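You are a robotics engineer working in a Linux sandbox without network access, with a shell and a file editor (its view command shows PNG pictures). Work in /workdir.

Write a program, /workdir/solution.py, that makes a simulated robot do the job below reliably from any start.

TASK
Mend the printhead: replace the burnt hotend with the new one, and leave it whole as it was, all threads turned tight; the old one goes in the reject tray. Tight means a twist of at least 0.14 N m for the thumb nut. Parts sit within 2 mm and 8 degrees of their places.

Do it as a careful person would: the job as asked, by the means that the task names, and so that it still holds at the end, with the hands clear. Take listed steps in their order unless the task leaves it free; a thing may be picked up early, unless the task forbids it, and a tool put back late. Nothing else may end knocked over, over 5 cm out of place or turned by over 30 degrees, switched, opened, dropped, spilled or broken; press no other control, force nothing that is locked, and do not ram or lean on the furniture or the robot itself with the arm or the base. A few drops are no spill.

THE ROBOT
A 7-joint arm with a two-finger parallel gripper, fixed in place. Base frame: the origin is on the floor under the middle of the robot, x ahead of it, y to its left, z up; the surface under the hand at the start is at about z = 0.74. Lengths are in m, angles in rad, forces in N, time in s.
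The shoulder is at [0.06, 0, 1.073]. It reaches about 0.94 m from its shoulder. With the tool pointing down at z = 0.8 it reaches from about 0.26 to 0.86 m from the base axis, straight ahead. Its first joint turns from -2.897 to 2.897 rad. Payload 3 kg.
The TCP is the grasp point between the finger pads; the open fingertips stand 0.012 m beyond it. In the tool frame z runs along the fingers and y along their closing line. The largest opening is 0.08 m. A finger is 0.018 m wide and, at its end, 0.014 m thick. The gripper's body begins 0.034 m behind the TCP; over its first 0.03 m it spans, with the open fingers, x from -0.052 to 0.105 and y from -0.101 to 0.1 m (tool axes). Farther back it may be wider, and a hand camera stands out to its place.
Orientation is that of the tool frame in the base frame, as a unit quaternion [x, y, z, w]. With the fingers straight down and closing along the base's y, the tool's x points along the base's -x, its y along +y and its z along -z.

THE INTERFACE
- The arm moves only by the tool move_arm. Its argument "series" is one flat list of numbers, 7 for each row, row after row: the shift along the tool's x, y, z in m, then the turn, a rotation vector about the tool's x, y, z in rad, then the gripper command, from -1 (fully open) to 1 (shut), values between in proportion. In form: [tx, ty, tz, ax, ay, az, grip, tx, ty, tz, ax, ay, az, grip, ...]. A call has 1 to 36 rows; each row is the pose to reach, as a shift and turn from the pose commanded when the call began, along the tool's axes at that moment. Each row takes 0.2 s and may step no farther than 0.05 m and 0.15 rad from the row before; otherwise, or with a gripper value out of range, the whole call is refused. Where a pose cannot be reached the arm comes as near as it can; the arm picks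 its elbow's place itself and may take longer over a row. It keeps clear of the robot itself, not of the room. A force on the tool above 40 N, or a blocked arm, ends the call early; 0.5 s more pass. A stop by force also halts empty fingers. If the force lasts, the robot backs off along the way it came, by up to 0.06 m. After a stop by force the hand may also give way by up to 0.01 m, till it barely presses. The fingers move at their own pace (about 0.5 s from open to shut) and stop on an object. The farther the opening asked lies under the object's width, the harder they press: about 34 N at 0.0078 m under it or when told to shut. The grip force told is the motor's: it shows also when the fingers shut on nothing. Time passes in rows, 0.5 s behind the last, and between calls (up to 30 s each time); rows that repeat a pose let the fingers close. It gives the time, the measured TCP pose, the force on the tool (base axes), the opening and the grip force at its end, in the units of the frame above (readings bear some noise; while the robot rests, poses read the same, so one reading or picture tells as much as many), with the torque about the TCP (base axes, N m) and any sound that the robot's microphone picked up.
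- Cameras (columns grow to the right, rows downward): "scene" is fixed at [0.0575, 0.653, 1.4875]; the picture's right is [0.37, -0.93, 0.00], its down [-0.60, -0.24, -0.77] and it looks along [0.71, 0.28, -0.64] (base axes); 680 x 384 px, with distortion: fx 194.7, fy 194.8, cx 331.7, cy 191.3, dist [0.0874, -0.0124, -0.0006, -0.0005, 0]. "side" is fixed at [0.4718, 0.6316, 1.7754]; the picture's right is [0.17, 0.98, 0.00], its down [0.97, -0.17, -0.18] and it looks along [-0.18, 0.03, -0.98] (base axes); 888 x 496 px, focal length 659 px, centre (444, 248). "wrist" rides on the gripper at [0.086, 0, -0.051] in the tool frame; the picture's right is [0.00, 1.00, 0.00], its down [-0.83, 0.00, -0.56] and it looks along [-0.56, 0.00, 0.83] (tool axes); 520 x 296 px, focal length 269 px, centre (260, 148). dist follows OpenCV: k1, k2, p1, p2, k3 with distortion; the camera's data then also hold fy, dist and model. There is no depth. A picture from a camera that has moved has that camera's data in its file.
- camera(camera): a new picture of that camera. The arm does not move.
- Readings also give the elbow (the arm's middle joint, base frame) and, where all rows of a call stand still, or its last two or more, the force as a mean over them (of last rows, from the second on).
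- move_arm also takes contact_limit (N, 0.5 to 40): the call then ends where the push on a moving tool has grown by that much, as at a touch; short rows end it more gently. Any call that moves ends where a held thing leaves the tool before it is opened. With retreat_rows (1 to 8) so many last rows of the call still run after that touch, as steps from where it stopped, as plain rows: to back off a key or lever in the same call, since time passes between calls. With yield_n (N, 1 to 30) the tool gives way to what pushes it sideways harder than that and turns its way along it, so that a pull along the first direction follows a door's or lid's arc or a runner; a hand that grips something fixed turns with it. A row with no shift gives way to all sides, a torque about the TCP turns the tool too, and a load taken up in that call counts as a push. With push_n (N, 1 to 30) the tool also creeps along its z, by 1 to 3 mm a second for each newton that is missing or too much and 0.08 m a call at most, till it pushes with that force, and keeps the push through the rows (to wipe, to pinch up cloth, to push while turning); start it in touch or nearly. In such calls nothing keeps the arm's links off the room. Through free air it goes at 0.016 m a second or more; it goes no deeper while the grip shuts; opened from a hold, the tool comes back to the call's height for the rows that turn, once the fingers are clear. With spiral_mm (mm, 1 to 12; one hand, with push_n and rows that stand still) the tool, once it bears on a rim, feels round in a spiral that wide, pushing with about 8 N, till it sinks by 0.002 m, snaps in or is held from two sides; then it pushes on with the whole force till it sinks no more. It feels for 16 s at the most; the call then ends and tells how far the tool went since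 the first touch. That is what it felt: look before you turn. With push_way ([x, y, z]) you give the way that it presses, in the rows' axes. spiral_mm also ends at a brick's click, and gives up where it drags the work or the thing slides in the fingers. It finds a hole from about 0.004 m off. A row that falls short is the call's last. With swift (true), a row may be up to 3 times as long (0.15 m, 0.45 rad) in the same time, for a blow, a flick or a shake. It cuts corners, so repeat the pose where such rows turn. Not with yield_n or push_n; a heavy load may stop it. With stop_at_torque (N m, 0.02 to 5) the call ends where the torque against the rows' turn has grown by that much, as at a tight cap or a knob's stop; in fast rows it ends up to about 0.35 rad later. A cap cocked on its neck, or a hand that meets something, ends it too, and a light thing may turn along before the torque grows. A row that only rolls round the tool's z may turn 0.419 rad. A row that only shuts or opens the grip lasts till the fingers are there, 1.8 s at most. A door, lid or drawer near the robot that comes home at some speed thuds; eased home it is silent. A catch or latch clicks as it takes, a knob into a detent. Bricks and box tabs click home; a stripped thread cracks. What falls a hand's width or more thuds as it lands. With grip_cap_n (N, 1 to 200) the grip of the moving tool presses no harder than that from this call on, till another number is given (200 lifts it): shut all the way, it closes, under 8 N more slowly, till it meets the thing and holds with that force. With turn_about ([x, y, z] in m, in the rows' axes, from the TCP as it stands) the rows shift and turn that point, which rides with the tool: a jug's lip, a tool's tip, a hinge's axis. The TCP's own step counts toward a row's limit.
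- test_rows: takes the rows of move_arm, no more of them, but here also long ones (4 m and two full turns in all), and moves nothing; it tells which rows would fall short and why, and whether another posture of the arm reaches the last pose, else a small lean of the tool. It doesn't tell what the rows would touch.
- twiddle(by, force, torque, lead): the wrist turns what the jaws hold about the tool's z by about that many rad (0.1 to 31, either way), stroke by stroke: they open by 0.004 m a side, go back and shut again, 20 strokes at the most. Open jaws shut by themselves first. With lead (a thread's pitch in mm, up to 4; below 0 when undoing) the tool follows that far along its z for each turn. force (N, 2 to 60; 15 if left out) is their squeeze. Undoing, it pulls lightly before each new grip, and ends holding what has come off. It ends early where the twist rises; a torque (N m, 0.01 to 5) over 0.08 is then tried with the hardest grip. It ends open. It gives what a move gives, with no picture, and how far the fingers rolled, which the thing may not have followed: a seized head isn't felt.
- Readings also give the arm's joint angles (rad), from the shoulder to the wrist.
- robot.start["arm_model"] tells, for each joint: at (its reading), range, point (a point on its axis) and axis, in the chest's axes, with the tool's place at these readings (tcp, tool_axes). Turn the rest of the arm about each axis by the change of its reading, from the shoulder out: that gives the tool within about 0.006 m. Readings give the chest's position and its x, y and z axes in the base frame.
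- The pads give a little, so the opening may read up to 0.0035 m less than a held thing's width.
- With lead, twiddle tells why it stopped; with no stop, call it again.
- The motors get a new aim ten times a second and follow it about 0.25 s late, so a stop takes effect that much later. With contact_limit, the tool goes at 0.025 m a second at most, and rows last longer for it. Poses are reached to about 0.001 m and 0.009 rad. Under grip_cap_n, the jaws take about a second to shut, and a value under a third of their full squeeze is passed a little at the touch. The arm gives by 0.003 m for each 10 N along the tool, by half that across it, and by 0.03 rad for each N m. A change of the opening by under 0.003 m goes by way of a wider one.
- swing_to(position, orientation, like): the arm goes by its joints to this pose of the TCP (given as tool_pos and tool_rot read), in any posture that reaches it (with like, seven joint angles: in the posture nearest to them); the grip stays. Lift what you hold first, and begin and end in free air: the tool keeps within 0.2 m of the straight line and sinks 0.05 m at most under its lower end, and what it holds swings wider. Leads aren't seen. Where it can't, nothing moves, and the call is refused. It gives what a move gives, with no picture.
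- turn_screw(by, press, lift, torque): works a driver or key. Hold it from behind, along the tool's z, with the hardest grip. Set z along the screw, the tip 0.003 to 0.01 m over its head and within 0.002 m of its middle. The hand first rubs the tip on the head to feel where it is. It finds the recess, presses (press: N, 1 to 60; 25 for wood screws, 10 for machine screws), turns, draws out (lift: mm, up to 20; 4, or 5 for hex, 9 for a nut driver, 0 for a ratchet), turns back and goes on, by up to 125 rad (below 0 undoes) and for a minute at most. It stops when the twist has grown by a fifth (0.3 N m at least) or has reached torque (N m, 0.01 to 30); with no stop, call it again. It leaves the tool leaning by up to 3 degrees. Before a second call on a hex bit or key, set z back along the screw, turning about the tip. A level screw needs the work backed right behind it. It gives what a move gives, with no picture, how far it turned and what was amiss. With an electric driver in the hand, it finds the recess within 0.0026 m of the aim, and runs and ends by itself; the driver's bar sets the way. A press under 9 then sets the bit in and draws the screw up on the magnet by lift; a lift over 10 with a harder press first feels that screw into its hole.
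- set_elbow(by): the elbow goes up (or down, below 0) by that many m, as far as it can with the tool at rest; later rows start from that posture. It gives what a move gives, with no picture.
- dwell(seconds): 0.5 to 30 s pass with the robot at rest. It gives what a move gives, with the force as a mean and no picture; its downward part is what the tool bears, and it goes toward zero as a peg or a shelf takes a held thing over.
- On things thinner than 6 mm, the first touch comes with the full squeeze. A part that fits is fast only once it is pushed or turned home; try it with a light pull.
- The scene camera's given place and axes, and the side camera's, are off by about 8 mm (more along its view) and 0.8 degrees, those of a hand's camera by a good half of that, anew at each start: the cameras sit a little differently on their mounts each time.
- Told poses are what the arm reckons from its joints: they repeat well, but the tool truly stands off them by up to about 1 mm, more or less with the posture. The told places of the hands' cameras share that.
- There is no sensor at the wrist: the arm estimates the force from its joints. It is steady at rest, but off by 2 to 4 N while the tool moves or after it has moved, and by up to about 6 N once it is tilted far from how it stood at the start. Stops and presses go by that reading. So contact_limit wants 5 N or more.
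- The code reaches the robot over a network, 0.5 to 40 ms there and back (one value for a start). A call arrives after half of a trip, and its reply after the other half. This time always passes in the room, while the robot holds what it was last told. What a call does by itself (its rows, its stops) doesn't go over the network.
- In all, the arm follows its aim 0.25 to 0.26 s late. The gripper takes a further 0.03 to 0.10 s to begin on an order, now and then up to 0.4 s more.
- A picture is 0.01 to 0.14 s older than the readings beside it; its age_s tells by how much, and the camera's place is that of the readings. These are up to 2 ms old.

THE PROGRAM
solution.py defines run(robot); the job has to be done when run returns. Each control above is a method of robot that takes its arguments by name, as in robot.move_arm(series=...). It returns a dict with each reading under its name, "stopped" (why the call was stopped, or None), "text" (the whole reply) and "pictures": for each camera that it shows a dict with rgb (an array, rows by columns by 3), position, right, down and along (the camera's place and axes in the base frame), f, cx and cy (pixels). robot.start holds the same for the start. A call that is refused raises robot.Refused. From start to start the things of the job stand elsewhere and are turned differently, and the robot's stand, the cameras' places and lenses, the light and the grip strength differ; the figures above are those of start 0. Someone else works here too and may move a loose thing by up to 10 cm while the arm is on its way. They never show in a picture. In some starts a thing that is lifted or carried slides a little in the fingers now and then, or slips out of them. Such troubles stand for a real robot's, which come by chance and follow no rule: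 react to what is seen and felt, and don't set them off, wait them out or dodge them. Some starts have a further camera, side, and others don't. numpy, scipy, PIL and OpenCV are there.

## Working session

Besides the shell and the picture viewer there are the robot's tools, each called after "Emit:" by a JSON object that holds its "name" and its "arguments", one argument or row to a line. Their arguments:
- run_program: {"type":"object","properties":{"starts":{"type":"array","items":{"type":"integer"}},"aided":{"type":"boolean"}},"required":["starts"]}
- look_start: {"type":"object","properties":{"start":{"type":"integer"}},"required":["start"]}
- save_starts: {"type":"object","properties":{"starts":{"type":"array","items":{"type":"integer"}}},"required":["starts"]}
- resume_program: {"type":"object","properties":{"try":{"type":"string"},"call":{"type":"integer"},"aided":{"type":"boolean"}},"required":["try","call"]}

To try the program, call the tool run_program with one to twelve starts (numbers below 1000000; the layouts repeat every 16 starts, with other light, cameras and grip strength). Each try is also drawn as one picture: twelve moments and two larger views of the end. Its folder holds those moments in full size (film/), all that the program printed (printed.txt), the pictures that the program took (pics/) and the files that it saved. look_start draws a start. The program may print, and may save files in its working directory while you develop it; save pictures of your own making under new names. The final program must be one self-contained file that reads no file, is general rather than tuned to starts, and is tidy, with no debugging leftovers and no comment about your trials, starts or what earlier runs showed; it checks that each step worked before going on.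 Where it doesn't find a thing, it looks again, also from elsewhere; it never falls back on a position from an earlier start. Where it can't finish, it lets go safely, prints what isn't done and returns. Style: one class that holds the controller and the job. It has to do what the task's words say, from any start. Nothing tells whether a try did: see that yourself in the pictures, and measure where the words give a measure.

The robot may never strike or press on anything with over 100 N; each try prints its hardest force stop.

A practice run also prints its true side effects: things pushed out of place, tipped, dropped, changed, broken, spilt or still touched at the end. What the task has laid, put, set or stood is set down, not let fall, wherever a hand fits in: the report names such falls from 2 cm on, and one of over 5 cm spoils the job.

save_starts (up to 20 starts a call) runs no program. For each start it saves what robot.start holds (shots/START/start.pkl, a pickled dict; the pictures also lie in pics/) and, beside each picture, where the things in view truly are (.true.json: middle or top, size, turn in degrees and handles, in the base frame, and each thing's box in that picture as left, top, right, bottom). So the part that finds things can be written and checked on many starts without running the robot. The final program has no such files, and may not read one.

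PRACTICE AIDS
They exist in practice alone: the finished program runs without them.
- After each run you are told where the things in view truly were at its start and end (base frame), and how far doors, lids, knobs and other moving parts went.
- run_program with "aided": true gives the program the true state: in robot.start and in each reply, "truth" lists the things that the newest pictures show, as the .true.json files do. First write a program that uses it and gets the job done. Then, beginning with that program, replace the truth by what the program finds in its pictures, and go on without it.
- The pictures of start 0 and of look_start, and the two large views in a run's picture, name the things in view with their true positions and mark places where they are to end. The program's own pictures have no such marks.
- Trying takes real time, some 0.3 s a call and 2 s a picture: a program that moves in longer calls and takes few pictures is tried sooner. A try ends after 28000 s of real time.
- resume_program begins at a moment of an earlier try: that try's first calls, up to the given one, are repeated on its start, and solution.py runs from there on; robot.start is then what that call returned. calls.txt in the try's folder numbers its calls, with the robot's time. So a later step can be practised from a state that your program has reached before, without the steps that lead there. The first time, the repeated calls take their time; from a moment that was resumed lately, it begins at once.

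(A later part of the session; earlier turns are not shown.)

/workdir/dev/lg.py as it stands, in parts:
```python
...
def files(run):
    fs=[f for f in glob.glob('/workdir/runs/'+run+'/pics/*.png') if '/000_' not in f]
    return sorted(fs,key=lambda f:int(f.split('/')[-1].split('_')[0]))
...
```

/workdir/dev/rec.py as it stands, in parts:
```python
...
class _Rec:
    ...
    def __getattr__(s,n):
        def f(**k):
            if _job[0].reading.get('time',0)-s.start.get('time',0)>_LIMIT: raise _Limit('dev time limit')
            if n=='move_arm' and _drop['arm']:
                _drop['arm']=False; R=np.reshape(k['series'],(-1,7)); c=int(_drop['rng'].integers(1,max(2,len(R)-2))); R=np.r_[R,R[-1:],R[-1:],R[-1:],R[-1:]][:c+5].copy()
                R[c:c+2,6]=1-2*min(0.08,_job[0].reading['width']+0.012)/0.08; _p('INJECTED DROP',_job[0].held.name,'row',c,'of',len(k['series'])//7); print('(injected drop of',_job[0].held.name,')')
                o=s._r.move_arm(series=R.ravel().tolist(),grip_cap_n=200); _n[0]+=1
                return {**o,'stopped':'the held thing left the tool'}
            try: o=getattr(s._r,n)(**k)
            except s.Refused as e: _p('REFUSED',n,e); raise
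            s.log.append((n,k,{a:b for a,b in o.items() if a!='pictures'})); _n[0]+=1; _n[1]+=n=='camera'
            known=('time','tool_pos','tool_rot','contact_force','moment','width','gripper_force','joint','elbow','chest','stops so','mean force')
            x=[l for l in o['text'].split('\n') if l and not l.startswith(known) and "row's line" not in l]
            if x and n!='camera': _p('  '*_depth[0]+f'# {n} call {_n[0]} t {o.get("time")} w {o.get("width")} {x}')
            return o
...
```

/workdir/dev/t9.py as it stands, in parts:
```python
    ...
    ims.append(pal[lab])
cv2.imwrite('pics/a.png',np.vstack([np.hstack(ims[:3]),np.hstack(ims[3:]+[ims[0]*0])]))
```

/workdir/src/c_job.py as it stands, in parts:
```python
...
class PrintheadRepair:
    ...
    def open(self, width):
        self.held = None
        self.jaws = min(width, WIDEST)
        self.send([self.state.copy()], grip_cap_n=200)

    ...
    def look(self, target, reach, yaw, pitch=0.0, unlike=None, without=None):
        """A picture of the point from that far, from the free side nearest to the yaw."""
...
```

Emit:
{"name": "run_program", "arguments": {
  "starts": [32,33,34,35,38,39,41,42,44,45,46,47]
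}}

```text
start 32: the program ran to its end; ended at 460 s after 279 calls; force stops 0; side effects: none; picture: runs/025_start32/film.png
truly, at the start (base frame, m): new hotend middle [0.261, 0.703, 0.751], turned 60.0 degrees; hotend clamp middle [0.42, 0.646, 0.783], turned -45.0 degrees; cooling fan middle [0.4, 0.627, 0.792], turned -45.0 degrees; slatted cowl middle [0.405, 0.631, 0.791], turned -45.0 degrees; thumb nut middle [0.397, 0.673, 0.8], turned -45.0 degrees; thumb nut middle [0.414, 0.591, 0.8], turned -45.0 degrees; head tray top [0.531, 0.504, 0.744], turned -148.0 degrees; levelling knob middle [-0.139, 0.585, 0.747], turned 45.0 degrees; levelling knob middle [-0.2, 0.525, 0.747], turned 45.0 degrees
truly, at the end (base frame, m): new hotend middle [0.261, 0.703, 0.751], turned 60.0 degrees; hotend clamp middle [0.419, 0.476, 0.746], turned -45.0 degrees; cooling fan middle [0.302, 0.487, 0.745], turned -45.0 degrees; slatted cowl middle [0.239, 0.571, 0.749], turned -45.0 degrees; thumb nut middle [0.377, 0.519, 0.754], turned 177.0 degrees; thumb nut middle [0.323, 0.551, 0.754], turned -152.0 degrees; burnt hotend middle [0.365, 0.424, 0.751], turned -45.0 degrees; head tray top [0.535, 0.498, 0.744], turned -153.0 degrees; reject tray middle [0.535, 0.498, 0.752], turned -153.0 degrees; planet gear middle [0.605, 0.414, 0.747], turned -11.0 degrees; planet gear middle [0.668, 0.371, 0.747], turned -28.0 degrees; hotend rest middle [0.3, 0.76, 0.752], turned -34.0 degrees; planet gear middle [0.711, 0.308, 0.747], turned -45.0 degrees; ring gear middle [0.76, 0.456, 0.747], turned -45.0 degrees
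(injected drop of burnt hotend )
Trying to put the burnt hotend in the reject tray: the burnt hotend slipped out of the fingers
Trying to put the burnt hotend in the reject tray: there is no room to set down the burnt hotend
Trying to put the burnt hotend in the reject tray: there is no room to set down the burnt hotend
Trying to put the burnt hotend in the reject tray: there is no room to set down the burnt hotend
Trying to put the burnt hotend in the reject tray: there is no room to set down the burnt hotend
Trying to put the burnt hotend in the reject tray: there is no room to set down the burnt hotend
Trying to put the burnt hotend in the reject tray: there is no room to set down the burnt hotend
Trying to put the burnt hotend in the reject tray: there is no room to set down the burnt hotend
Not done: put the burnt hotend in the reject tray; fit the new hotend; fit the clamp; fit the fan; fit the cowl; fit the rear thumb nut; fit the front thumb nut; check the reject tray

start 33: the program ran to its end; ended at 1153 s after 724 calls; force stops 0; side effects: none; picture: runs/025_start33/film.png
truly, at the start (base frame, m): new hotend middle [0.187, 0.521, 0.751], turned -39.0 degrees; hotend clamp middle [0.385, 0.54, 0.783], turned -45.0 degrees; cooling fan middle [0.365, 0.521, 0.792], turned -45.0 degrees; slatted cowl middle [0.37, 0.525, 0.791], turned -45.0 degrees; thumb nut middle [0.361, 0.566, 0.8], turned -45.0 degrees; thumb nut middle [0.378, 0.484, 0.8], turned -45.0 degrees; head tray top [0.499, 0.503, 0.744], turned -114.0 degrees; hotend rest middle [0.243, 0.446, 0.752], turned -63.0 degrees
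truly, at the end (base frame, m): new hotend middle [0.369, 0.525, 0.776], turned 135.0 degrees; hotend clamp middle [0.385, 0.54, 0.783], turned -45.0 degrees; cooling fan middle [0.365, 0.521, 0.792], turned -45.0 degrees; slatted cowl middle [0.37, 0.526, 0.791], turned -45.0 degrees; thumb nut middle [0.361, 0.566, 0.8], turned 168.0 degrees; thumb nut middle [0.378, 0.484, 0.8], turned -120.0 degrees; burnt hotend middle [0.5, 0.504, 0.755], turned -75.0 degrees; head tray top [0.499, 0.503, 0.744], turned -114.0 degrees; reject tray middle [0.499, 0.503, 0.752], turned -114.0 degrees; planet gear middle [0.569, 0.308, 0.747], turned -11.0 degrees; printhead leaflet middle [0.639, 0.718, 0.873], turned -33.0 degrees; hotend rest middle [0.243, 0.446, 0.752], turned -63.0 degrees; planet gear middle [0.633, 0.265, 0.747], turned -28.0 degrees; ring gear middle [0.725, 0.35, 0.747], turned -45.0 degrees; planet gear middle [0.675, 0.202, 0.747], turned -45.0 degrees
(injected drop of front thumb nut )
Trying to take off the front thumb nut: the front thumb nut slipped out of the fingers
(injected drop of fan )
Trying to take off the fan: the fan slipped out of the fingers
(injected drop of clamp )
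Trying to take off the clamp: the clamp slipped out of the fingers
(injected drop of new hotend )
Trying to fit the new hotend: the new hotend slipped out of the fingers
Trying to fit the clamp: the fingers missed the clamp
The printhead is mended.

start 34: the program ran to its end; ended at 1239 s after 764 calls; force stops 0; side effects: none; picture: runs/025_start34/film.png
truly, at the start (base frame, m): new hotend middle [0.447, 0.765, 0.751], turned 11.0 degrees; hotend clamp middle [0.491, 0.646, 0.783], turned -45.0 degrees; cooling fan middle [0.471, 0.627, 0.792], turned -45.0 degrees; slatted cowl middle [0.476, 0.631, 0.791], turned -45.0 degrees; thumb nut middle [0.467, 0.673, 0.8], turned -45.0 degrees; thumb nut middle [0.484, 0.591, 0.8], turned -45.0 degrees; burnt hotend middle [0.475, 0.631, 0.776], turned -45.0 degrees; head tray top [0.606, 0.529, 0.744], turned -143.0 degrees; reject tray middle [0.606, 0.529, 0.752], turned -143.0 degrees; planet gear middle [0.675, 0.414, 0.747], turned -11.0 degrees; planet gear middle [0.739, 0.371, 0.747], turned -28.0 degrees
truly, at the end (base frame, m): new hotend middle [0.475, 0.632, 0.776], turned -45.0 degrees; hotend clamp middle [0.491, 0.647, 0.783], turned -45.0 degrees; cooling fan middle [0.471, 0.627, 0.792], turned -45.0 degrees; slatted cowl middle [0.411, 0.621, 0.763], turned 1.0 degrees; thumb nut middle [0.447, 0.518, 0.754], turned 179.0 degrees; thumb nut middle [0.341, 0.543, 0.754], turned -174.0 degrees; burnt hotend middle [0.605, 0.53, 0.755], turned -105.0 degrees; head tray top [0.606, 0.529, 0.744], turned -143.0 degrees; hotend rest middle [0.387, 0.756, 0.752], turned -82.0 degrees; reject tray middle [0.606, 0.529, 0.752], turned -143.0 degrees; planet gear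 middle [0.675, 0.414, 0.747], turned -11.0 degrees; printhead leaflet middle [0.778, 0.821, 0.873], turned -59.0 degrees
(injected drop of cowl )
Trying to fit the cowl: the cowl slipped out of the fingers
Trying to fit the cowl: the cowl is not in sight
Trying to fit the cowl: the cowl is not in sight
Trying to fit the cowl: the cowl is not in sight
Trying to fit the cowl: the cowl is not in sight
Trying to fit the cowl: the cowl is not in sight
Trying to fit the cowl: the cowl is not in sight
Trying to fit the cowl: the cowl is not in sight
Not done: fit the cowl; fit the rear thumb nut; fit the front thumb nut; check the reject tray

start 35: the program ran to its end; ended at 1191 s after 759 calls; force stops 0; side effects: none; picture: runs/025_start35/film.png
truly, at the start (base frame, m): new hotend middle [0.343, 0.773, 0.751], turned 175.0 degrees; hotend clamp middle [0.526, 0.611, 0.783], turned -45.0 degrees; cooling fan middle [0.506, 0.591, 0.792], turned -45.0 degrees; slatted cowl middle [0.511, 0.596, 0.791], turned -45.0 degrees; thumb nut middle [0.503, 0.637, 0.8], turned -45.0 degrees; thumb nut middle [0.52, 0.555, 0.8], turned -45.0 degrees; head tray top [0.516, 0.413, 0.744], turned -49.0 degrees; levelling knob middle [-0.093, 0.489, 0.747], turned 45.0 degrees; levelling knob middle [-0.033, 0.549, 0.747], turned 45.0 degrees; levelling knob middle [-0.15, 0.546, 0.747], turned 45.0 degrees; levelling knob middle [-0.09, 0.606, 0.747], turned 45.0 degrees; rail wheel middle [-0.221, 0.582, 0.745], turned 45.0 degrees; rail wheel middle [-0.182, 0.621, 0.745], turned 45.0 degrees
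truly, at the end (base frame, m): new hotend middle [0.511, 0.596, 0.776], turned 135.0 degrees; hotend clamp middle [0.526, 0.611, 0.783], turned -45.0 degrees; cooling fan middle [0.507, 0.591, 0.792], turned -45.0 degrees; slatted cowl middle [0.512, 0.596, 0.791], turned -45.0 degrees; thumb nut middle [0.503, 0.637, 0.8], turned 139.0 degrees; thumb nut middle [0.52, 0.555, 0.8], turned 140.0 degrees; burnt hotend middle [0.516, 0.413, 0.755], turned -45.0 degrees; head tray top [0.516, 0.413, 0.744], turned -49.0 degrees; reject tray middle [0.516, 0.413, 0.752], turned -49.0 degrees; planet gear middle [0.711, 0.378, 0.747], turned -11.0 degrees; planet gear middle [0.774, 0.336, 0.747], turned -28.0 degrees; planet gear middle [0.817, 0.272, 0.747], turned -45.0 degrees; hotend rest middle [0.45, 0.756, 0.752], turned -55.0 degrees; ring gear middle [0.866, 0.421, 0.747], turned -45.0 degrees
(injected drop of new hotend )
Trying to fit the new hotend: the new hotend slipped out of the fingers
Trying to fit the cowl: the cowl does not go into its place
The printhead is mended.

start 38: the program ran to its end; ended at 562 s after 335 calls; force stops 0; side effects: none; picture: runs/025_start38/film.png
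truly, at the start (base frame, m): new hotend middle [0.627, 0.149, 0.751], turned 176.0 degrees; hotend clamp middle [0.754, 0.01, 0.783], turned -90.0 degrees; cooling fan middle [0.726, 0.01, 0.792], turned -90.0 degrees; slatted cowl middle [0.733, 0.01, 0.791], turned -90.0 degrees; thumb nut middle [0.756, 0.045, 0.8], turned -90.0 degrees; thumb nut middle [0.71, -0.025, 0.8], turned -90.0 degrees; head tray top [0.602, -0.004, 0.744], turned -46.0 degrees; reject tray middle [0.602, -0.004, 0.752], turned -46.0 degrees; hotend rest middle [0.725, 0.18, 0.752], turned -90.0 degrees; levelling knob middle [0.315, 0.362, 0.747], turned 0.0 degrees
truly, at the end (base frame, m): new hotend middle [0.733, 0.01, 0.776], turned -90.0 degrees; hotend clamp middle [0.823, -0.011, 0.746], turned -80.0 degrees; cooling fan middle [0.54, 0.082, 0.745], turned -90.0 degrees; slatted cowl middle [0.602, -0.155, 0.749], turned -90.0 degrees; thumb nut middle [0.696, -0.107, 0.754], turned -47.0 degrees; thumb nut middle [0.669, -0.101, 0.754], turned 111.0 degrees; burnt hotend middle [0.602, -0.004, 0.755], turned -90.0 degrees; head tray top [0.603, -0.004, 0.744], turned -46.0 degrees; printhead leaflet middle [0.925, 0.045, 0.873], turned -84.0 degrees; hotend rest middle [0.725, 0.18, 0.752], turned -90.0 degrees; reject tray middle [0.603, -0.004, 0.752], turned -46.0 degrees; planet gear middle [0.72, -0.285, 0.747], turned -56.0 degrees; ring gear middle [0.86, -0.365, 0.747], turned -90.0 degrees; planet gear middle [0.735, -0.36, 0.747], turned -73.0 degrees
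(injected drop of rear thumb nut )
Trying to take off the rear thumb nut: the rear thumb nut slipped out of the fingers
(injected drop of fan )
Trying to take off the fan: the fan slipped out of the fingers
(injected drop of clamp )
Trying to take off the clamp: the clamp slipped out of the fingers
Trying to fit the clamp: the fingers had no room at the clamp
Trying to fit the clamp: the fingers had no room at the clamp
Trying to fit the clamp: the fingers had no room at the clamp
Trying to fit the clamp: the fingers had no room at the clamp
Trying to fit the clamp: the fingers had no room at the clamp
Trying to fit the clamp: the fingers had no room at the clamp
Trying to fit the clamp: the fingers had no room at the clamp
Trying to fit the clamp: the fingers had no room at the clamp
Not done: fit the clamp; fit the fan; fit the cowl; fit the rear thumb nut; fit the front thumb nut; check the reject tray

start 39: the program ran to its end; ended at 737 s after 451 calls; force stops 0; side effects: none; picture: runs/025_start39/film.png
truly, at the start (base frame, m): new hotend middle [0.619, 0.045, 0.751], turned 120.0 degrees; hotend clamp middle [0.754, 0.01, 0.783], turned -90.0 degrees; cooling fan middle [0.726, 0.01, 0.792], turned -90.0 degrees; slatted cowl middle [0.733, 0.01, 0.791], turned -90.0 degrees; thumb nut middle [0.756, 0.045, 0.8], turned -90.0 degrees; thumb nut middle [0.71, -0.025, 0.8], turned -90.0 degrees; head tray top [0.667, -0.138, 0.744], turned -21.0 degrees; reject tray middle [0.667, -0.138, 0.752], turned -21.0 degrees
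truly, at the end (base frame, m): new hotend middle [0.619, 0.045, 0.751], turned 120.0 degrees; hotend clamp middle [0.558, -0.095, 0.746], turned -90.0 degrees; cooling fan middle [0.513, 0.009, 0.745], turned -90.0 degrees; slatted cowl middle [0.603, 0.175, 0.749], turned -90.0 degrees; thumb nut middle [0.573, -0.035, 0.754], turned 144.0 degrees; thumb nut middle [0.638, -0.031, 0.754], turned -132.0 degrees; burnt hotend middle [0.733, 0.01, 0.777], turned 0.0 degrees; head tray top [0.667, -0.138, 0.744], turned -21.0 degrees; planet gear middle [0.72, -0.285, 0.747], turned -56.0 degrees; planet gear middle [0.735, -0.36, 0.747], turned -73.0 degrees; reject tray middle [0.667, -0.138, 0.752], turned -21.0 degrees; planet gear middle [0.72, -0.435, 0.747], turned -90.0 degrees; ring gear middle [0.86, -0.365, 0.747], turned -90.0 degrees; gearbox base middle [0.79, -0.56, 0.763], turned -90.0 degrees
(injected drop of front thumb nut )
Trying to take off the front thumb nut: the front thumb nut slipped out of the fingers
(injected drop of burnt hotend )
Trying to put the burnt hotend in the reject tray: the burnt hotend slipped out of the fingers
Trying to put the burnt hotend in the reject tray: the burnt hotend is not in sight
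Trying to put the burnt hotend in the reject tray: the burnt hotend is not in sight
Trying to put the burnt hotend in the reject tray: the burnt hotend is not in sight
Trying to put the burnt hotend in the reject tray: the burnt hotend is not in sight
Trying to put the burnt hotend in the reject tray: the burnt hotend is not in sight
Trying to put the burnt hotend in the reject tray: the burnt hotend is not in sight
Trying to put the burnt hotend in the reject tray: the burnt hotend is not in sight
Not done: put the burnt hotend in the reject tray; fit the new hotend; fit the clamp; fit the fan; fit the cowl; fit the rear thumb nut; fit the front thumb nut; check the reject tray

start 41: the program ran to its end; ended at 616 s after 387 calls; force stops 0; side effects: none; picture: runs/025_start41/film.png
truly, at the start (base frame, m): new hotend middle [0.347, 0.53, 0.751], turned -3.0 degrees; hotend clamp middle [0.42, 0.646, 0.783], turned -45.0 degrees; cooling fan middle [0.4, 0.627, 0.792], turned -45.0 degrees; slatted cowl middle [0.405, 0.631, 0.791], turned -45.0 degrees; thumb nut middle [0.397, 0.673, 0.8], turned -45.0 degrees; thumb nut middle [0.414, 0.591, 0.8], turned -45.0 degrees; head tray top [0.549, 0.551, 0.744], turned -75.0 degrees
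truly, at the end (base frame, m): new hotend middle [0.347, 0.53, 0.751], turned -3.0 degrees; hotend clamp middle [0.42, 0.646, 0.783], turned -45.0 degrees; cooling fan middle [0.4, 0.627, 0.792], turned -45.0 degrees; slatted cowl middle [0.305, 0.597, 0.761], turned -66.0 degrees; thumb nut middle [0.44, 0.519, 0.754], turned -156.0 degrees; thumb nut middle [0.291, 0.603, 0.754], turned -122.0 degrees; burnt hotend middle [0.405, 0.631, 0.776], turned -45.0 degrees; head tray top [0.549, 0.551, 0.744], turned -75.0 degrees; reject tray middle [0.549, 0.551, 0.752], turned -75.0 degrees; hotend rest middle [0.279, 0.746, 0.752], turned -45.0 degrees; planet gear middle [0.605, 0.414, 0.747], turned -11.0 degrees; planet gear middle [0.668, 0.371, 0.747], turned -28.0 degrees
(injected drop of front thumb nut )
Trying to take off the front thumb nut: the front thumb nut slipped out of the fingers
(injected drop of cowl )
Trying to take off the cowl: the cowl slipped out of the fingers
Trying to take off the cowl: the cowl is not in sight
Trying to take off the cowl: the cowl is not in sight
Trying to take off the cowl: the cowl is not in sight
Trying to take off the cowl: the cowl is not in sight
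Trying to take off the cowl: a pose is out of reach
Trying to take off the cowl: a pose is out of reach
Trying to take off the cowl: a pose is out of reach
Not done: take off the cowl; take off the fan; take off the clamp; put the burnt hotend in the reject tray; fit the new hotend; fit the clamp; fit the fan; fit the cowl; fit the rear thumb nut; fit the front thumb nut; check the reject tray

start 42: the program ran to its end; ended at 1470 s after 928 calls; force stops 0; side effects: none; picture: runs/025_start42/film.png
truly, at the start (base frame, m): new hotend middle [0.331, 0.591, 0.761], turned -10.0 degrees; hotend clamp middle [0.526, 0.611, 0.783], turned -45.0 degrees; cooling fan middle [0.506, 0.591, 0.792], turned -45.0 degrees; slatted cowl middle [0.511, 0.596, 0.791], turned -45.0 degrees; thumb nut middle [0.503, 0.637, 0.8], turned -45.0 degrees; thumb nut middle [0.52, 0.555, 0.8], turned -45.0 degrees; head tray top [0.599, 0.464, 0.744], turned -53.0 degrees; levelling knob middle [-0.033, 0.549, 0.747], turned 45.0 degrees; levelling knob middle [-0.093, 0.489, 0.747], turned 45.0 degrees; levelling knob middle [-0.09, 0.606, 0.747], turned 45.0 degrees
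truly, at the end (base frame, m): new hotend middle [0.511, 0.596, 0.776], turned -45.0 degrees; hotend clamp middle [0.526, 0.611, 0.783], turned -45.0 degrees; cooling fan middle [0.506, 0.591, 0.792], turned -46.0 degrees; slatted cowl middle [0.512, 0.596, 0.791], turned -45.0 degrees; thumb nut middle [0.503, 0.637, 0.8], turned 156.0 degrees; thumb nut middle [0.52, 0.555, 0.8], turned 125.0 degrees; burnt hotend middle [0.598, 0.468, 0.755], turned -45.0 degrees; head tray top [0.599, 0.464, 0.744], turned -53.0 degrees; reject tray middle [0.599, 0.464, 0.752], turned -53.0 degrees; planet gear middle [0.711, 0.378, 0.747], turned -11.0 degrees; planet gear middle [0.774, 0.336, 0.747], turned -28.0 degrees; ring gear middle [0.866, 0.421, 0.747], turned -45.0 degrees; hotend rest middle [0.335, 0.606, 0.752], turned -12.0 degrees; planet gear middle [0.817, 0.272, 0.747], turned -45.0 degrees; printhead leaflet middle [0.86, 0.773, 0.873], turned -39.0 degrees
(injected drop of cowl )
Trying to take off the cowl: the cowl slipped out of the fingers
(injected drop of clamp )
Trying to fit the clamp: the clamp slipped out of the fingers
(injected drop of fan )
Trying to fit the fan: the fan slipped out of the fingers
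(injected drop of cowl )
Trying to fit the cowl: the cowl slipped out of the fingers
Trying to fit the cowl: the cowl is not in sight
Trying to fit the cowl: the cowl does not go into its place
(injected drop of rear thumb nut )
Trying to fit the rear thumb nut: the rear thumb nut slipped out of the fingers
The printhead is mended.

start 44: the program ran to its end; ended at 926 s after 568 calls; force stops 0; side effects: none; picture: runs/025_start44/film.png
truly, at the start (base frame, m): new hotend middle [0.216, 0.476, 0.751], turned -115.0 degrees; hotend clamp middle [0.42, 0.576, 0.783], turned -45.0 degrees; cooling fan middle [0.4, 0.556, 0.792], turned -45.0 degrees; slatted cowl middle [0.405, 0.561, 0.791], turned -45.0 degrees; thumb nut middle [0.397, 0.602, 0.8], turned -45.0 degrees; thumb nut middle [0.414, 0.52, 0.8], turned -45.0 degrees; head tray top [0.478, 0.388, 0.744], turned -28.0 degrees; reject tray middle [0.478, 0.388, 0.752], turned -28.0 degrees; hotend rest middle [0.21, 0.564, 0.752], turned -47.0 degrees; planet gear middle [0.605, 0.343, 0.747], turned -11.0 degrees; printhead leaflet middle [0.564, 0.743, 0.873], turned -35.0 degrees; planet gear middle [0.668, 0.301, 0.747], turned -28.0 degrees
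truly, at the end (base frame, m): new hotend middle [0.405, 0.561, 0.776], turned -45.0 degrees; hotend clamp middle [0.416, 0.539, 0.781], turned -29.0 degrees; cooling fan middle [0.326, 0.395, 0.745], turned -48.0 degrees; slatted cowl middle [0.289, 0.661, 0.749], turned -45.0 degrees; thumb nut middle [0.325, 0.479, 0.754], turned -155.0 degrees; thumb nut middle [0.431, 0.477, 0.754], turned 93.0 degrees; burnt hotend middle [0.479, 0.39, 0.755], turned -45.0 degrees; head tray top [0.478, 0.388, 0.744], turned -28.0 degrees; planet gear middle [0.605, 0.343, 0.747], turned -11.0 degrees; reject tray middle [0.478, 0.388, 0.752], turned -28.0 degrees; planet gear middle [0.668, 0.301, 0.747], turned -28.0 degrees; planet gear middle [0.711, 0.237, 0.747], turned -45.0 degrees; ring gear middle [0.76, 0.386, 0.747], turned -45.0 degrees; gearbox base middle [0.848, 0.198, 0.763], turned -45.0 degrees
(injected drop of front thumb nut )
Trying to take off the front thumb nut: the front thumb nut slipped out of the fingers
(injected drop of cowl )
Trying to take off the cowl: the cowl slipped out of the fingers
(injected drop of fan )
Trying to take off the fan: the fan slipped out of the fingers
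(injected drop of clamp )
Trying to fit the clamp: the clamp slipped out of the fingers
Trying to fit the clamp: the clamp is not in sight
Trying to fit the clamp: the clamp is not in sight
Trying to fit the clamp: the clamp is not in sight
Trying to fit the clamp: the clamp is not in sight
Trying to fit the clamp: the clamp is not in sight
Trying to fit the clamp: the clamp is not in sight
Trying to fit the clamp: the clamp is not in sight
Not done: fit the clamp; fit the fan; fit the cowl; fit the rear thumb nut; fit the front thumb nut; check the reject tray

start 45: the program ran to its end; ended at 796 s after 500 calls; force stops 0; side effects: none; picture: runs/025_start45/film.png
truly, at the start (base frame, m): new hotend middle [0.259, 0.507, 0.762], turned 139.0 degrees; hotend clamp middle [0.455, 0.54, 0.783], turned -45.0 degrees; cooling fan middle [0.436, 0.52, 0.792], turned -45.0 degrees; slatted cowl middle [0.441, 0.525, 0.791], turned -45.0 degrees; thumb nut middle [0.432, 0.566, 0.8], turned -45.0 degrees; thumb nut middle [0.449, 0.484, 0.8], turned -45.0 degrees; head tray top [0.567, 0.494, 0.744], turned -35.0 degrees; levelling knob middle [-0.104, 0.479, 0.747], turned 45.0 degrees; levelling knob middle [-0.164, 0.419, 0.747], turned 45.0 degrees; levelling knob middle [-0.161, 0.535, 0.747], turned 45.0 degrees; levelling knob middle [-0.221, 0.475, 0.747], turned 45.0 degrees; rail wheel middle [-0.175, 0.628, 0.745], turned 45.0 degrees; rail wheel middle [-0.214, 0.589, 0.745], turned 45.0 degrees; rail wheel middle [-0.253, 0.55, 0.745], turned 45.0 degrees; rail wheel middle [-0.292, 0.511, 0.745], turned 45.0 degrees; tall bed spacer middle [-0.228, 0.663, 0.749], turned 45.0 degrees
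truly, at the end (base frame, m): new hotend middle [0.259, 0.507, 0.762], turned 139.0 degrees; hotend clamp middle [0.455, 0.54, 0.783], turned -45.0 degrees; cooling fan middle [0.436, 0.52, 0.792], turned -45.0 degrees; slatted cowl middle [0.342, 0.398, 0.764], turned -39.0 degrees; thumb nut middle [0.411, 0.412, 0.754], turned -178.0 degrees; thumb nut middle [0.358, 0.445, 0.754], turned -172.0 degrees; burnt hotend middle [0.44, 0.525, 0.776], turned -45.0 degrees; head tray top [0.567, 0.494, 0.744], turned -35.0 degrees; hotend rest middle [0.285, 0.564, 0.752], turned -83.0 degrees; reject tray middle [0.567, 0.494, 0.752], turned -35.0 degrees; planet gear middle [0.64, 0.308, 0.747], turned -11.0 degrees; printhead leaflet middle [0.617, 0.702, 0.873], turned -46.0 degrees
(injected drop of cowl )
Trying to take off the cowl: the cowl slipped out of the fingers
Trying to take off the cowl: the cowl is not in sight
Trying to take off the cowl: the cowl is not in sight
Trying to take off the cowl: the cowl is not in sight
Trying to take off the cowl: the cowl is not in sight
Trying to take off the cowl: the cowl is not in sight
Trying to take off the cowl: the cowl is not in sight
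Trying to take off the cowl: the cowl is not in sight
Not done: take off the cowl; take off the fan; take off the clamp; put the burnt hotend in the reject tray; fit the new hotend; fit the clamp; fit the fan; fit the cowl; fit the rear thumb nut; fit the front thumb nut; check the reject tray

start 46: the program ran to its end; ended at 1512 s after 860 calls; force stops 0; side effects: none; picture: runs/025_start46/film.png
truly, at the start (base frame, m): new hotend middle [0.289, 0.693, 0.751], turned -132.0 degrees; hotend clamp middle [0.42, 0.646, 0.783], turned -45.0 degrees; cooling fan middle [0.4, 0.627, 0.792], turned -45.0 degrees; slatted cowl middle [0.405, 0.631, 0.791], turned -45.0 degrees; thumb nut middle [0.397, 0.673, 0.8], turned -45.0 degrees; thumb nut middle [0.414, 0.591, 0.8], turned -45.0 degrees; burnt hotend middle [0.405, 0.631, 0.776], turned -45.0 degrees; head tray top [0.554, 0.618, 0.744], turned 139.0 degrees; hotend rest middle [0.204, 0.667, 0.752], turned -23.0 degrees
truly, at the end (base frame, m): new hotend middle [0.405, 0.631, 0.776], turned -44.0 degrees; hotend clamp middle [0.405, 0.431, 0.762], turned -165.0 degrees; cooling fan middle [0.301, 0.487, 0.745], turned -45.0 degrees; slatted cowl middle [0.493, 0.507, 0.749], turned -45.0 degrees; thumb nut middle [0.376, 0.519, 0.754], turned 176.0 degrees; thumb nut middle [0.323, 0.552, 0.754], turned -156.0 degrees; burnt hotend middle [0.559, 0.621, 0.755], turned -45.0 degrees; head tray top [0.554, 0.618, 0.744], turned 139.0 degrees; planet gear middle [0.605, 0.414, 0.747], turned -11.0 degrees; reject tray middle [0.554, 0.618, 0.752], turned 139.0 degrees; hotend rest middle [0.204, 0.667, 0.752], turned -23.0 degrees; planet gear middle [0.668, 0.371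, 0.747], turned -28.0 degrees; planet gear middle [0.711, 0.308, 0.747], turned -45.0 degrees; ring gear middle [0.76, 0.456, 0.747], turned -45.0 degrees
(injected drop of clamp )
Trying to take off the clamp: the clamp slipped out of the fingers
(injected drop of burnt hotend )
Trying to put the burnt hotend in the reject tray: the burnt hotend slipped out of the fingers
(injected drop of clamp )
Trying to fit the clamp: the clamp slipped out of the fingers
Trying to fit the clamp: the clamp does not come to lie upright
Trying to fit the clamp: the clamp does not come to lie upright
Trying to fit the clamp: the clamp is not in sight
Trying to fit the clamp: the clamp is not in sight
Trying to fit the clamp: a pose is out of reach
Trying to fit the clamp: a pose is out of reach
Trying to fit the clamp: a pose is out of reach
Not done: fit the clamp; fit the fan; fit the cowl; fit the rear thumb nut; fit the front thumb nut; check the reject tray

start 47: the program ran to its end; ended at 1085 s after 684 calls; force stops 0; side effects: none; picture: runs/025_start47/film.png
truly, at the start (base frame, m): new hotend middle [0.437, 0.668, 0.751], turned -123.0 degrees; hotend clamp middle [0.526, 0.611, 0.783], turned -45.0 degrees; cooling fan middle [0.506, 0.591, 0.792], turned -45.0 degrees; slatted cowl middle [0.511, 0.596, 0.791], turned -45.0 degrees; thumb nut middle [0.503, 0.637, 0.8], turned -45.0 degrees; thumb nut middle [0.52, 0.555, 0.8], turned -45.0 degrees; head tray top [0.631, 0.469, 0.744], turned -149.0 degrees
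truly, at the end (base frame, m): new hotend middle [0.511, 0.596, 0.776], turned -45.0 degrees; hotend clamp middle [0.526, 0.611, 0.783], turned -45.0 degrees; cooling fan middle [0.506, 0.591, 0.792], turned -45.0 degrees; slatted cowl middle [0.512, 0.597, 0.791], turned -45.0 degrees; thumb nut middle [0.503, 0.637, 0.8], turned -151.0 degrees; thumb nut middle [0.52, 0.555, 0.8], turned 66.0 degrees; burnt hotend middle [0.632, 0.469, 0.755], turned -15.0 degrees; head tray top [0.631, 0.47, 0.744], turned -149.0 degrees; reject tray middle [0.631, 0.47, 0.752], turned -149.0 degrees; planet gear middle [0.711, 0.378, 0.747], turned -11.0 degrees; planet gear middle [0.774, 0.336, 0.747], turned -28.0 degrees; ring gear middle [0.866, 0.421, 0.747], turned -45.0 degrees; planet gear middle [0.817, 0.272, 0.747], turned -45.0 degrees; printhead leaflet middle [0.763, 0.802, 0.873], turned -48.0 degrees; hotend rest middle [0.433, 0.75, 0.752], turned -17.0 degrees; post cap middle [0.979, 0.378, 0.747], turned -45.0 degrees
(injected drop of front thumb nut )
Trying to take off the front thumb nut: the front thumb nut slipped out of the fingers
(injected drop of rear thumb nut )
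Trying to take off the rear thumb nut: the rear thumb nut slipped out of the fingers
(injected drop of front thumb nut )
Trying to fit the front thumb nut: the front thumb nut slipped out of the fingers
The printhead is mended.
```

```bash
cd /workdir; cat > dev/lost.py <<'E'
"""first pictures after each loss"""
import sys,re,glob
from dev.lg import *
ims=[]
for run,key in [a.split(':') for a in sys.argv[1:]]:
    T=open(f'runs/{run}/trace.txt').read().split('\n'); i=[k for k,l in enumerate(T) if key in l and '!' in l][0]
    j=max(k for k in range(i) if '> locate' in T[k]); ps=[int(l.split('pic ')[1]) for l in T[j:i] if 'look(' in l][:3]; print(run,ps)
    for p in ps:
        im=cv2.imread(files(run)[p]); cv2.putText(im,f'{run[-2:]}:{p}',(3,18),0,.6,(0,255,255),2); ims.append(im)
while len(ims)%3: ims.append(ims[-1]*0)
cv2.imwrite('pics/a.png',np.vstack([np.hstack(ims[k:k+3]) for k in range(0,len(ims),3)]))
E
python3 -m dev.lost 025_start34:sight 025_start39:sight 025_start41:sight 025_start44:sight 025_start45:sight 025_start42:sight
```

```text
025_start34 [63, 64, 65]
025_start39 [35, 36, 37]
025_start41 [27, 28, 29]
025_start44 [59, 60, 61]
025_start45 [22, 23, 24]
025_start42 [78, 79, 80]
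```

View /workdir/pics/a.png

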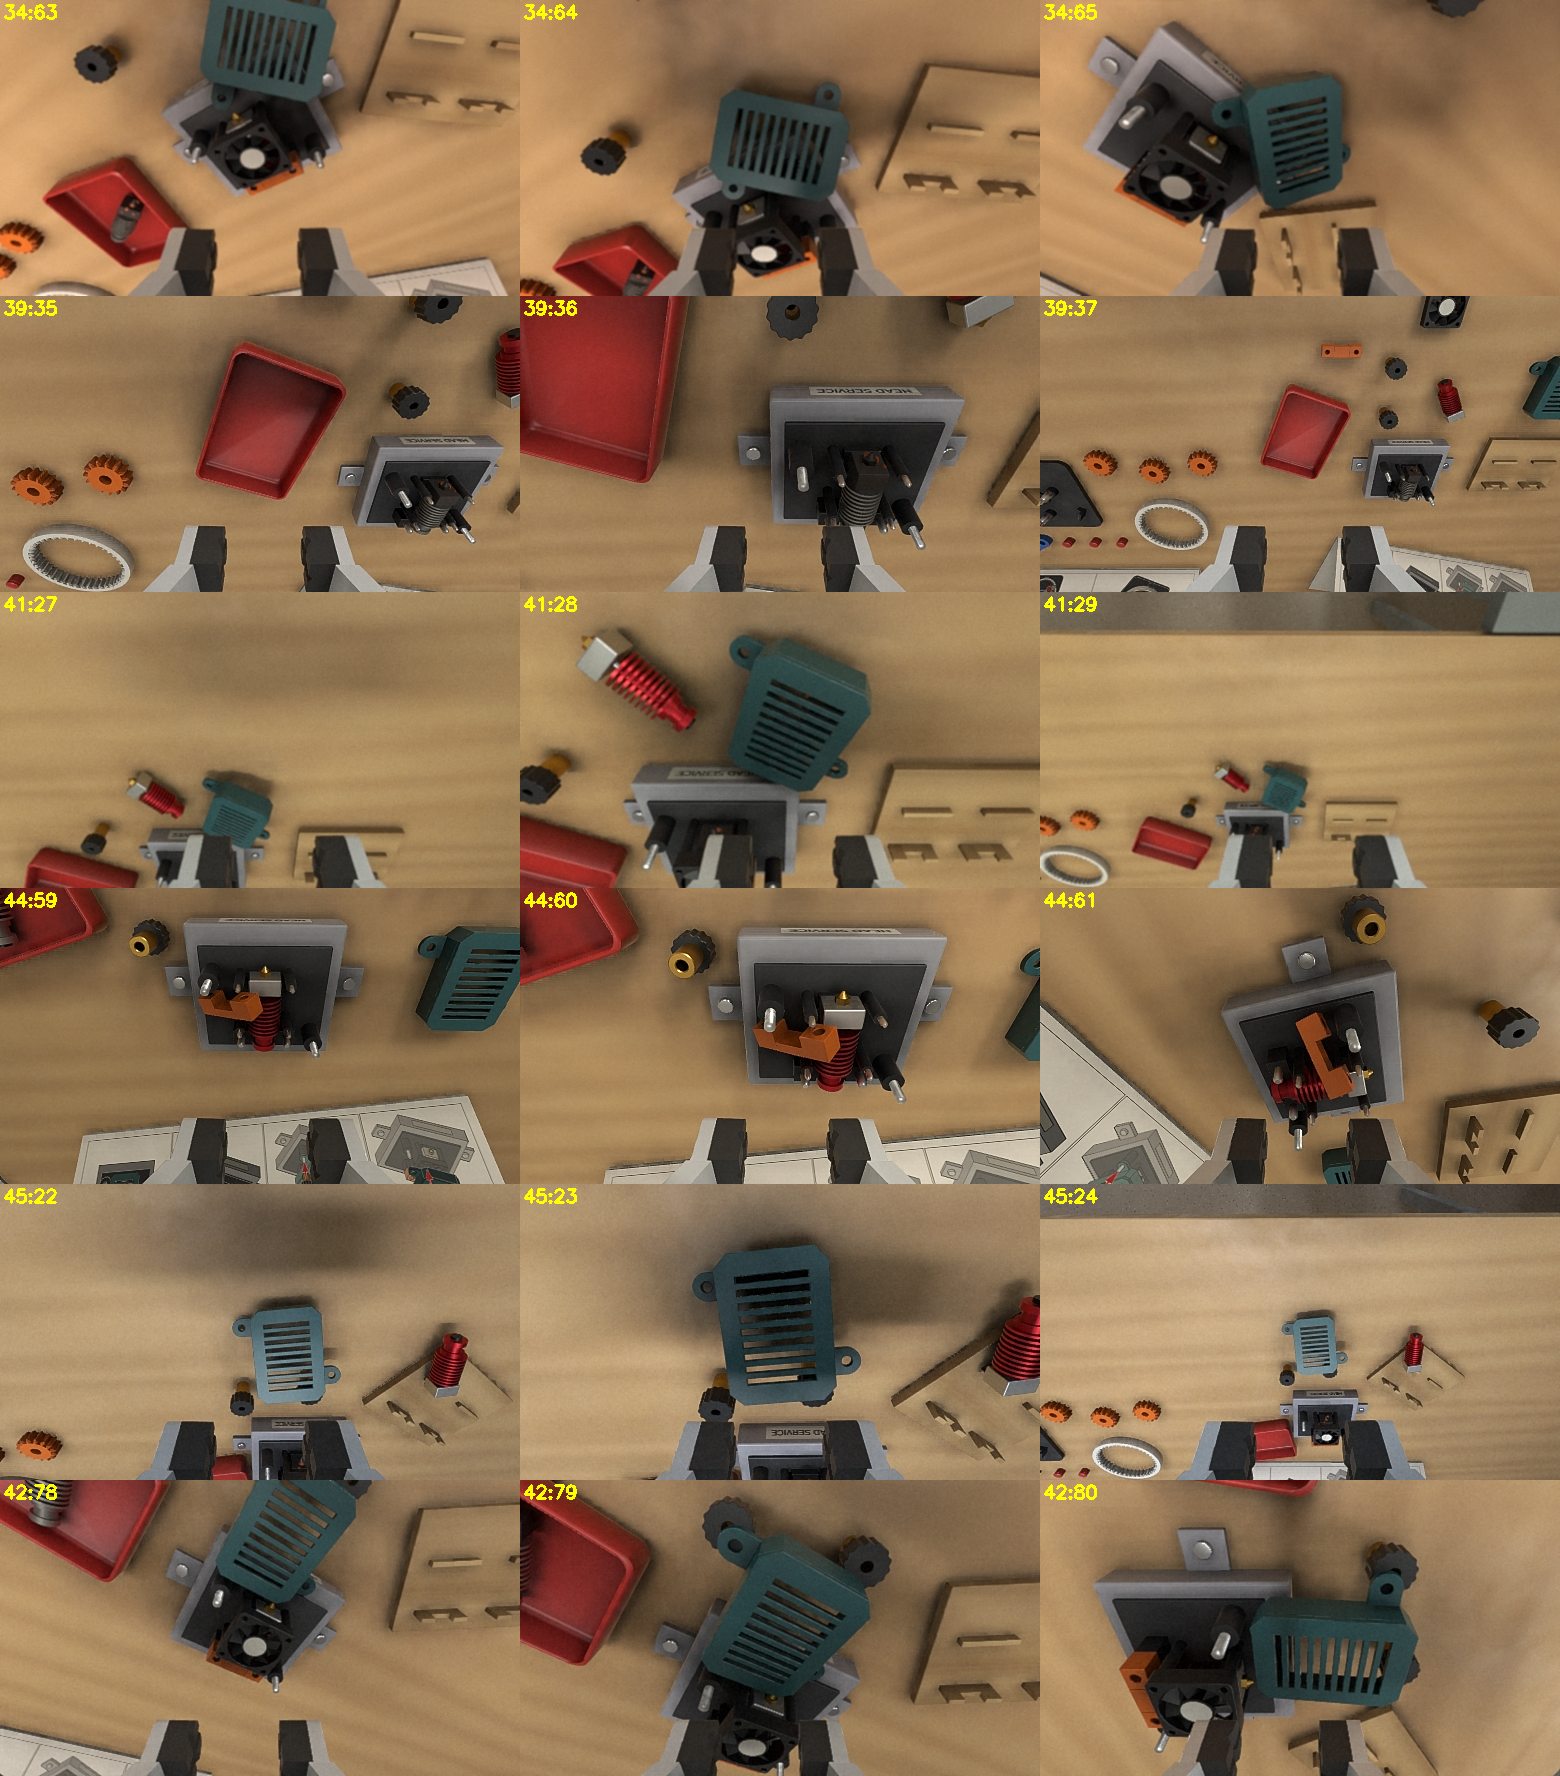

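```bash
cd /workdir; for r in $(grep -l "slipped out" runs/0[01]*/trace.txt runs/022*/trace.txt); do echo "## $r"; grep -m1 -B7 -A16 "slipped out" $r | grep -E "plan_grasp|plan_placing|inspect|move_arm|slipped|look\(|measure\(\) =|take_hold\(|insert" | cut -c1-190; done | head -60; grep -c INJECTED runs/025*/trace.txt | tr '\n' ' '; grep -h INJECTED runs/025*/trace.txt | tr '\n' ';' | sed 's/INJECTED DROP//g'
```

```text
## runs/014_start6/trace.txt
    inspect(fan) = . in_hand [-0.48, -0.36, 14.57] [-0.4, -0.0, 90.2] pic 21
    plan_placing(fan, [120]) = tool([89.6, -190.5, 14.7] yaw 90.0 lean 0.0)
    # move_arm call 196 t 324.4 w 0.0045 ['stopped in row 10: the held thing left the tool; the commanded pose is now the measured one']
  ! set_down: the fan slipped out of the fingers
! take_off: the fan slipped out of the fingers
    look([0.5936, -0.0551, 0.7695], 0.22, 0.0005067) = . pic 22
      look([0.6898, -0.0082, 0.7445], 0.16, 0.0005067) = . pic 23
      look([0.6898, -0.0082, 0.7445], 0.16, 0.0005067) = . pic 24
## runs/018_start13/trace.txt
      inspect(front thumb nut) = . in_hand [-0.41, -0.38, 28.82] [-0.1, -0.1, 90.0] pic 69
  > insert(front thumb nut) call 541
    # move_arm call 542 t 943.6 w 0.0 ['stopped in row 11: the held thing left the tool; the commanded pose is now the measured one']
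  ! insert: the front thumb nut slipped out of the fingers
! fit: the front thumb nut slipped out of the fingers
      look([0.4492, 0.4846, 0.769], 0.2, 0.7858) = . pic 70
        look([0.4403, 0.4942, 0.8109], 0.16, 0.524) = . pic 71
        look([0.4403, 0.4942, 0.8109], 0.16, 0.524) = . pic 72
      look([0.4492, 0.4846, 0.769], 0.34, 0.7858) = . pic 73
## runs/022_start17/trace.txt
      inspect(fan) = . in_hand [-0.56, -0.18, 15.22] [-0.2, 0.0, 90.1] pic 46
  > insert(fan) call 323
    # move_arm call 324 t 524.9 w 0.0134 ['stopped in row 8: the held thing left the tool; the commanded pose is now the measured one']
  ! insert: the fan slipped out of the fingers
      look([0.4222, 0.4332, 0.7693], 0.2, 0.7893) = . pic 47
        look([0.4433, 0.383, 0.7447], 0.16, 0.7893) = . pic 48
        look([0.4433, 0.383, 0.7447], 0.16, 0.7893) = . pic 49
runs/025_start32/trace.txt:1 runs/025_start33/trace.txt:4 runs/025_start34/trace.txt:1 runs/025_start35/trace.txt:1 runs/025_start38/trace.txt:3 runs/025_start39/trace.txt:2 runs/025_start41/trace.txt:2 runs/025_start42/trace.txt:5 runs/025_start44/trace.txt:4 runs/025_start45/trace.txt:1 runs/025_start46/trace.txt:3 runs/025_start47/trace.txt:3  burnt hotend row 9 of 14; front thumb nut row 8 of 21; fan row 7 of 13; clamp row 9 of 14; new hotend row 19 of 26; cowl row 8 of 13; new hotend row 7 of 14; rear thumb nut row 8 of 23; fan row 10 of 15; clamp row 1 of 16; front thumb nut row 14 of 23; burnt hotend row 6 of 14; front thumb nut row 18 of 23; cowl row 6 of 15; cowl row 10 of 14; clamp row 6 of 14; fan row 9 of 14; cowl row 8 of 14; rear thumb nut row 2 of 14; front thumb nut row 4 of 27; cowl row 6 of 13; fan row 8 of 12; clamp row 8 of 13; cowl row 8 of 14; clamp row 8 of 14; burnt hotend row 10 of 13; clamp row 10 of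 31; front thumb nut row 1 of 23; rear thumb nut row 20 of 23; front thumb nut row 2 of 11;
```

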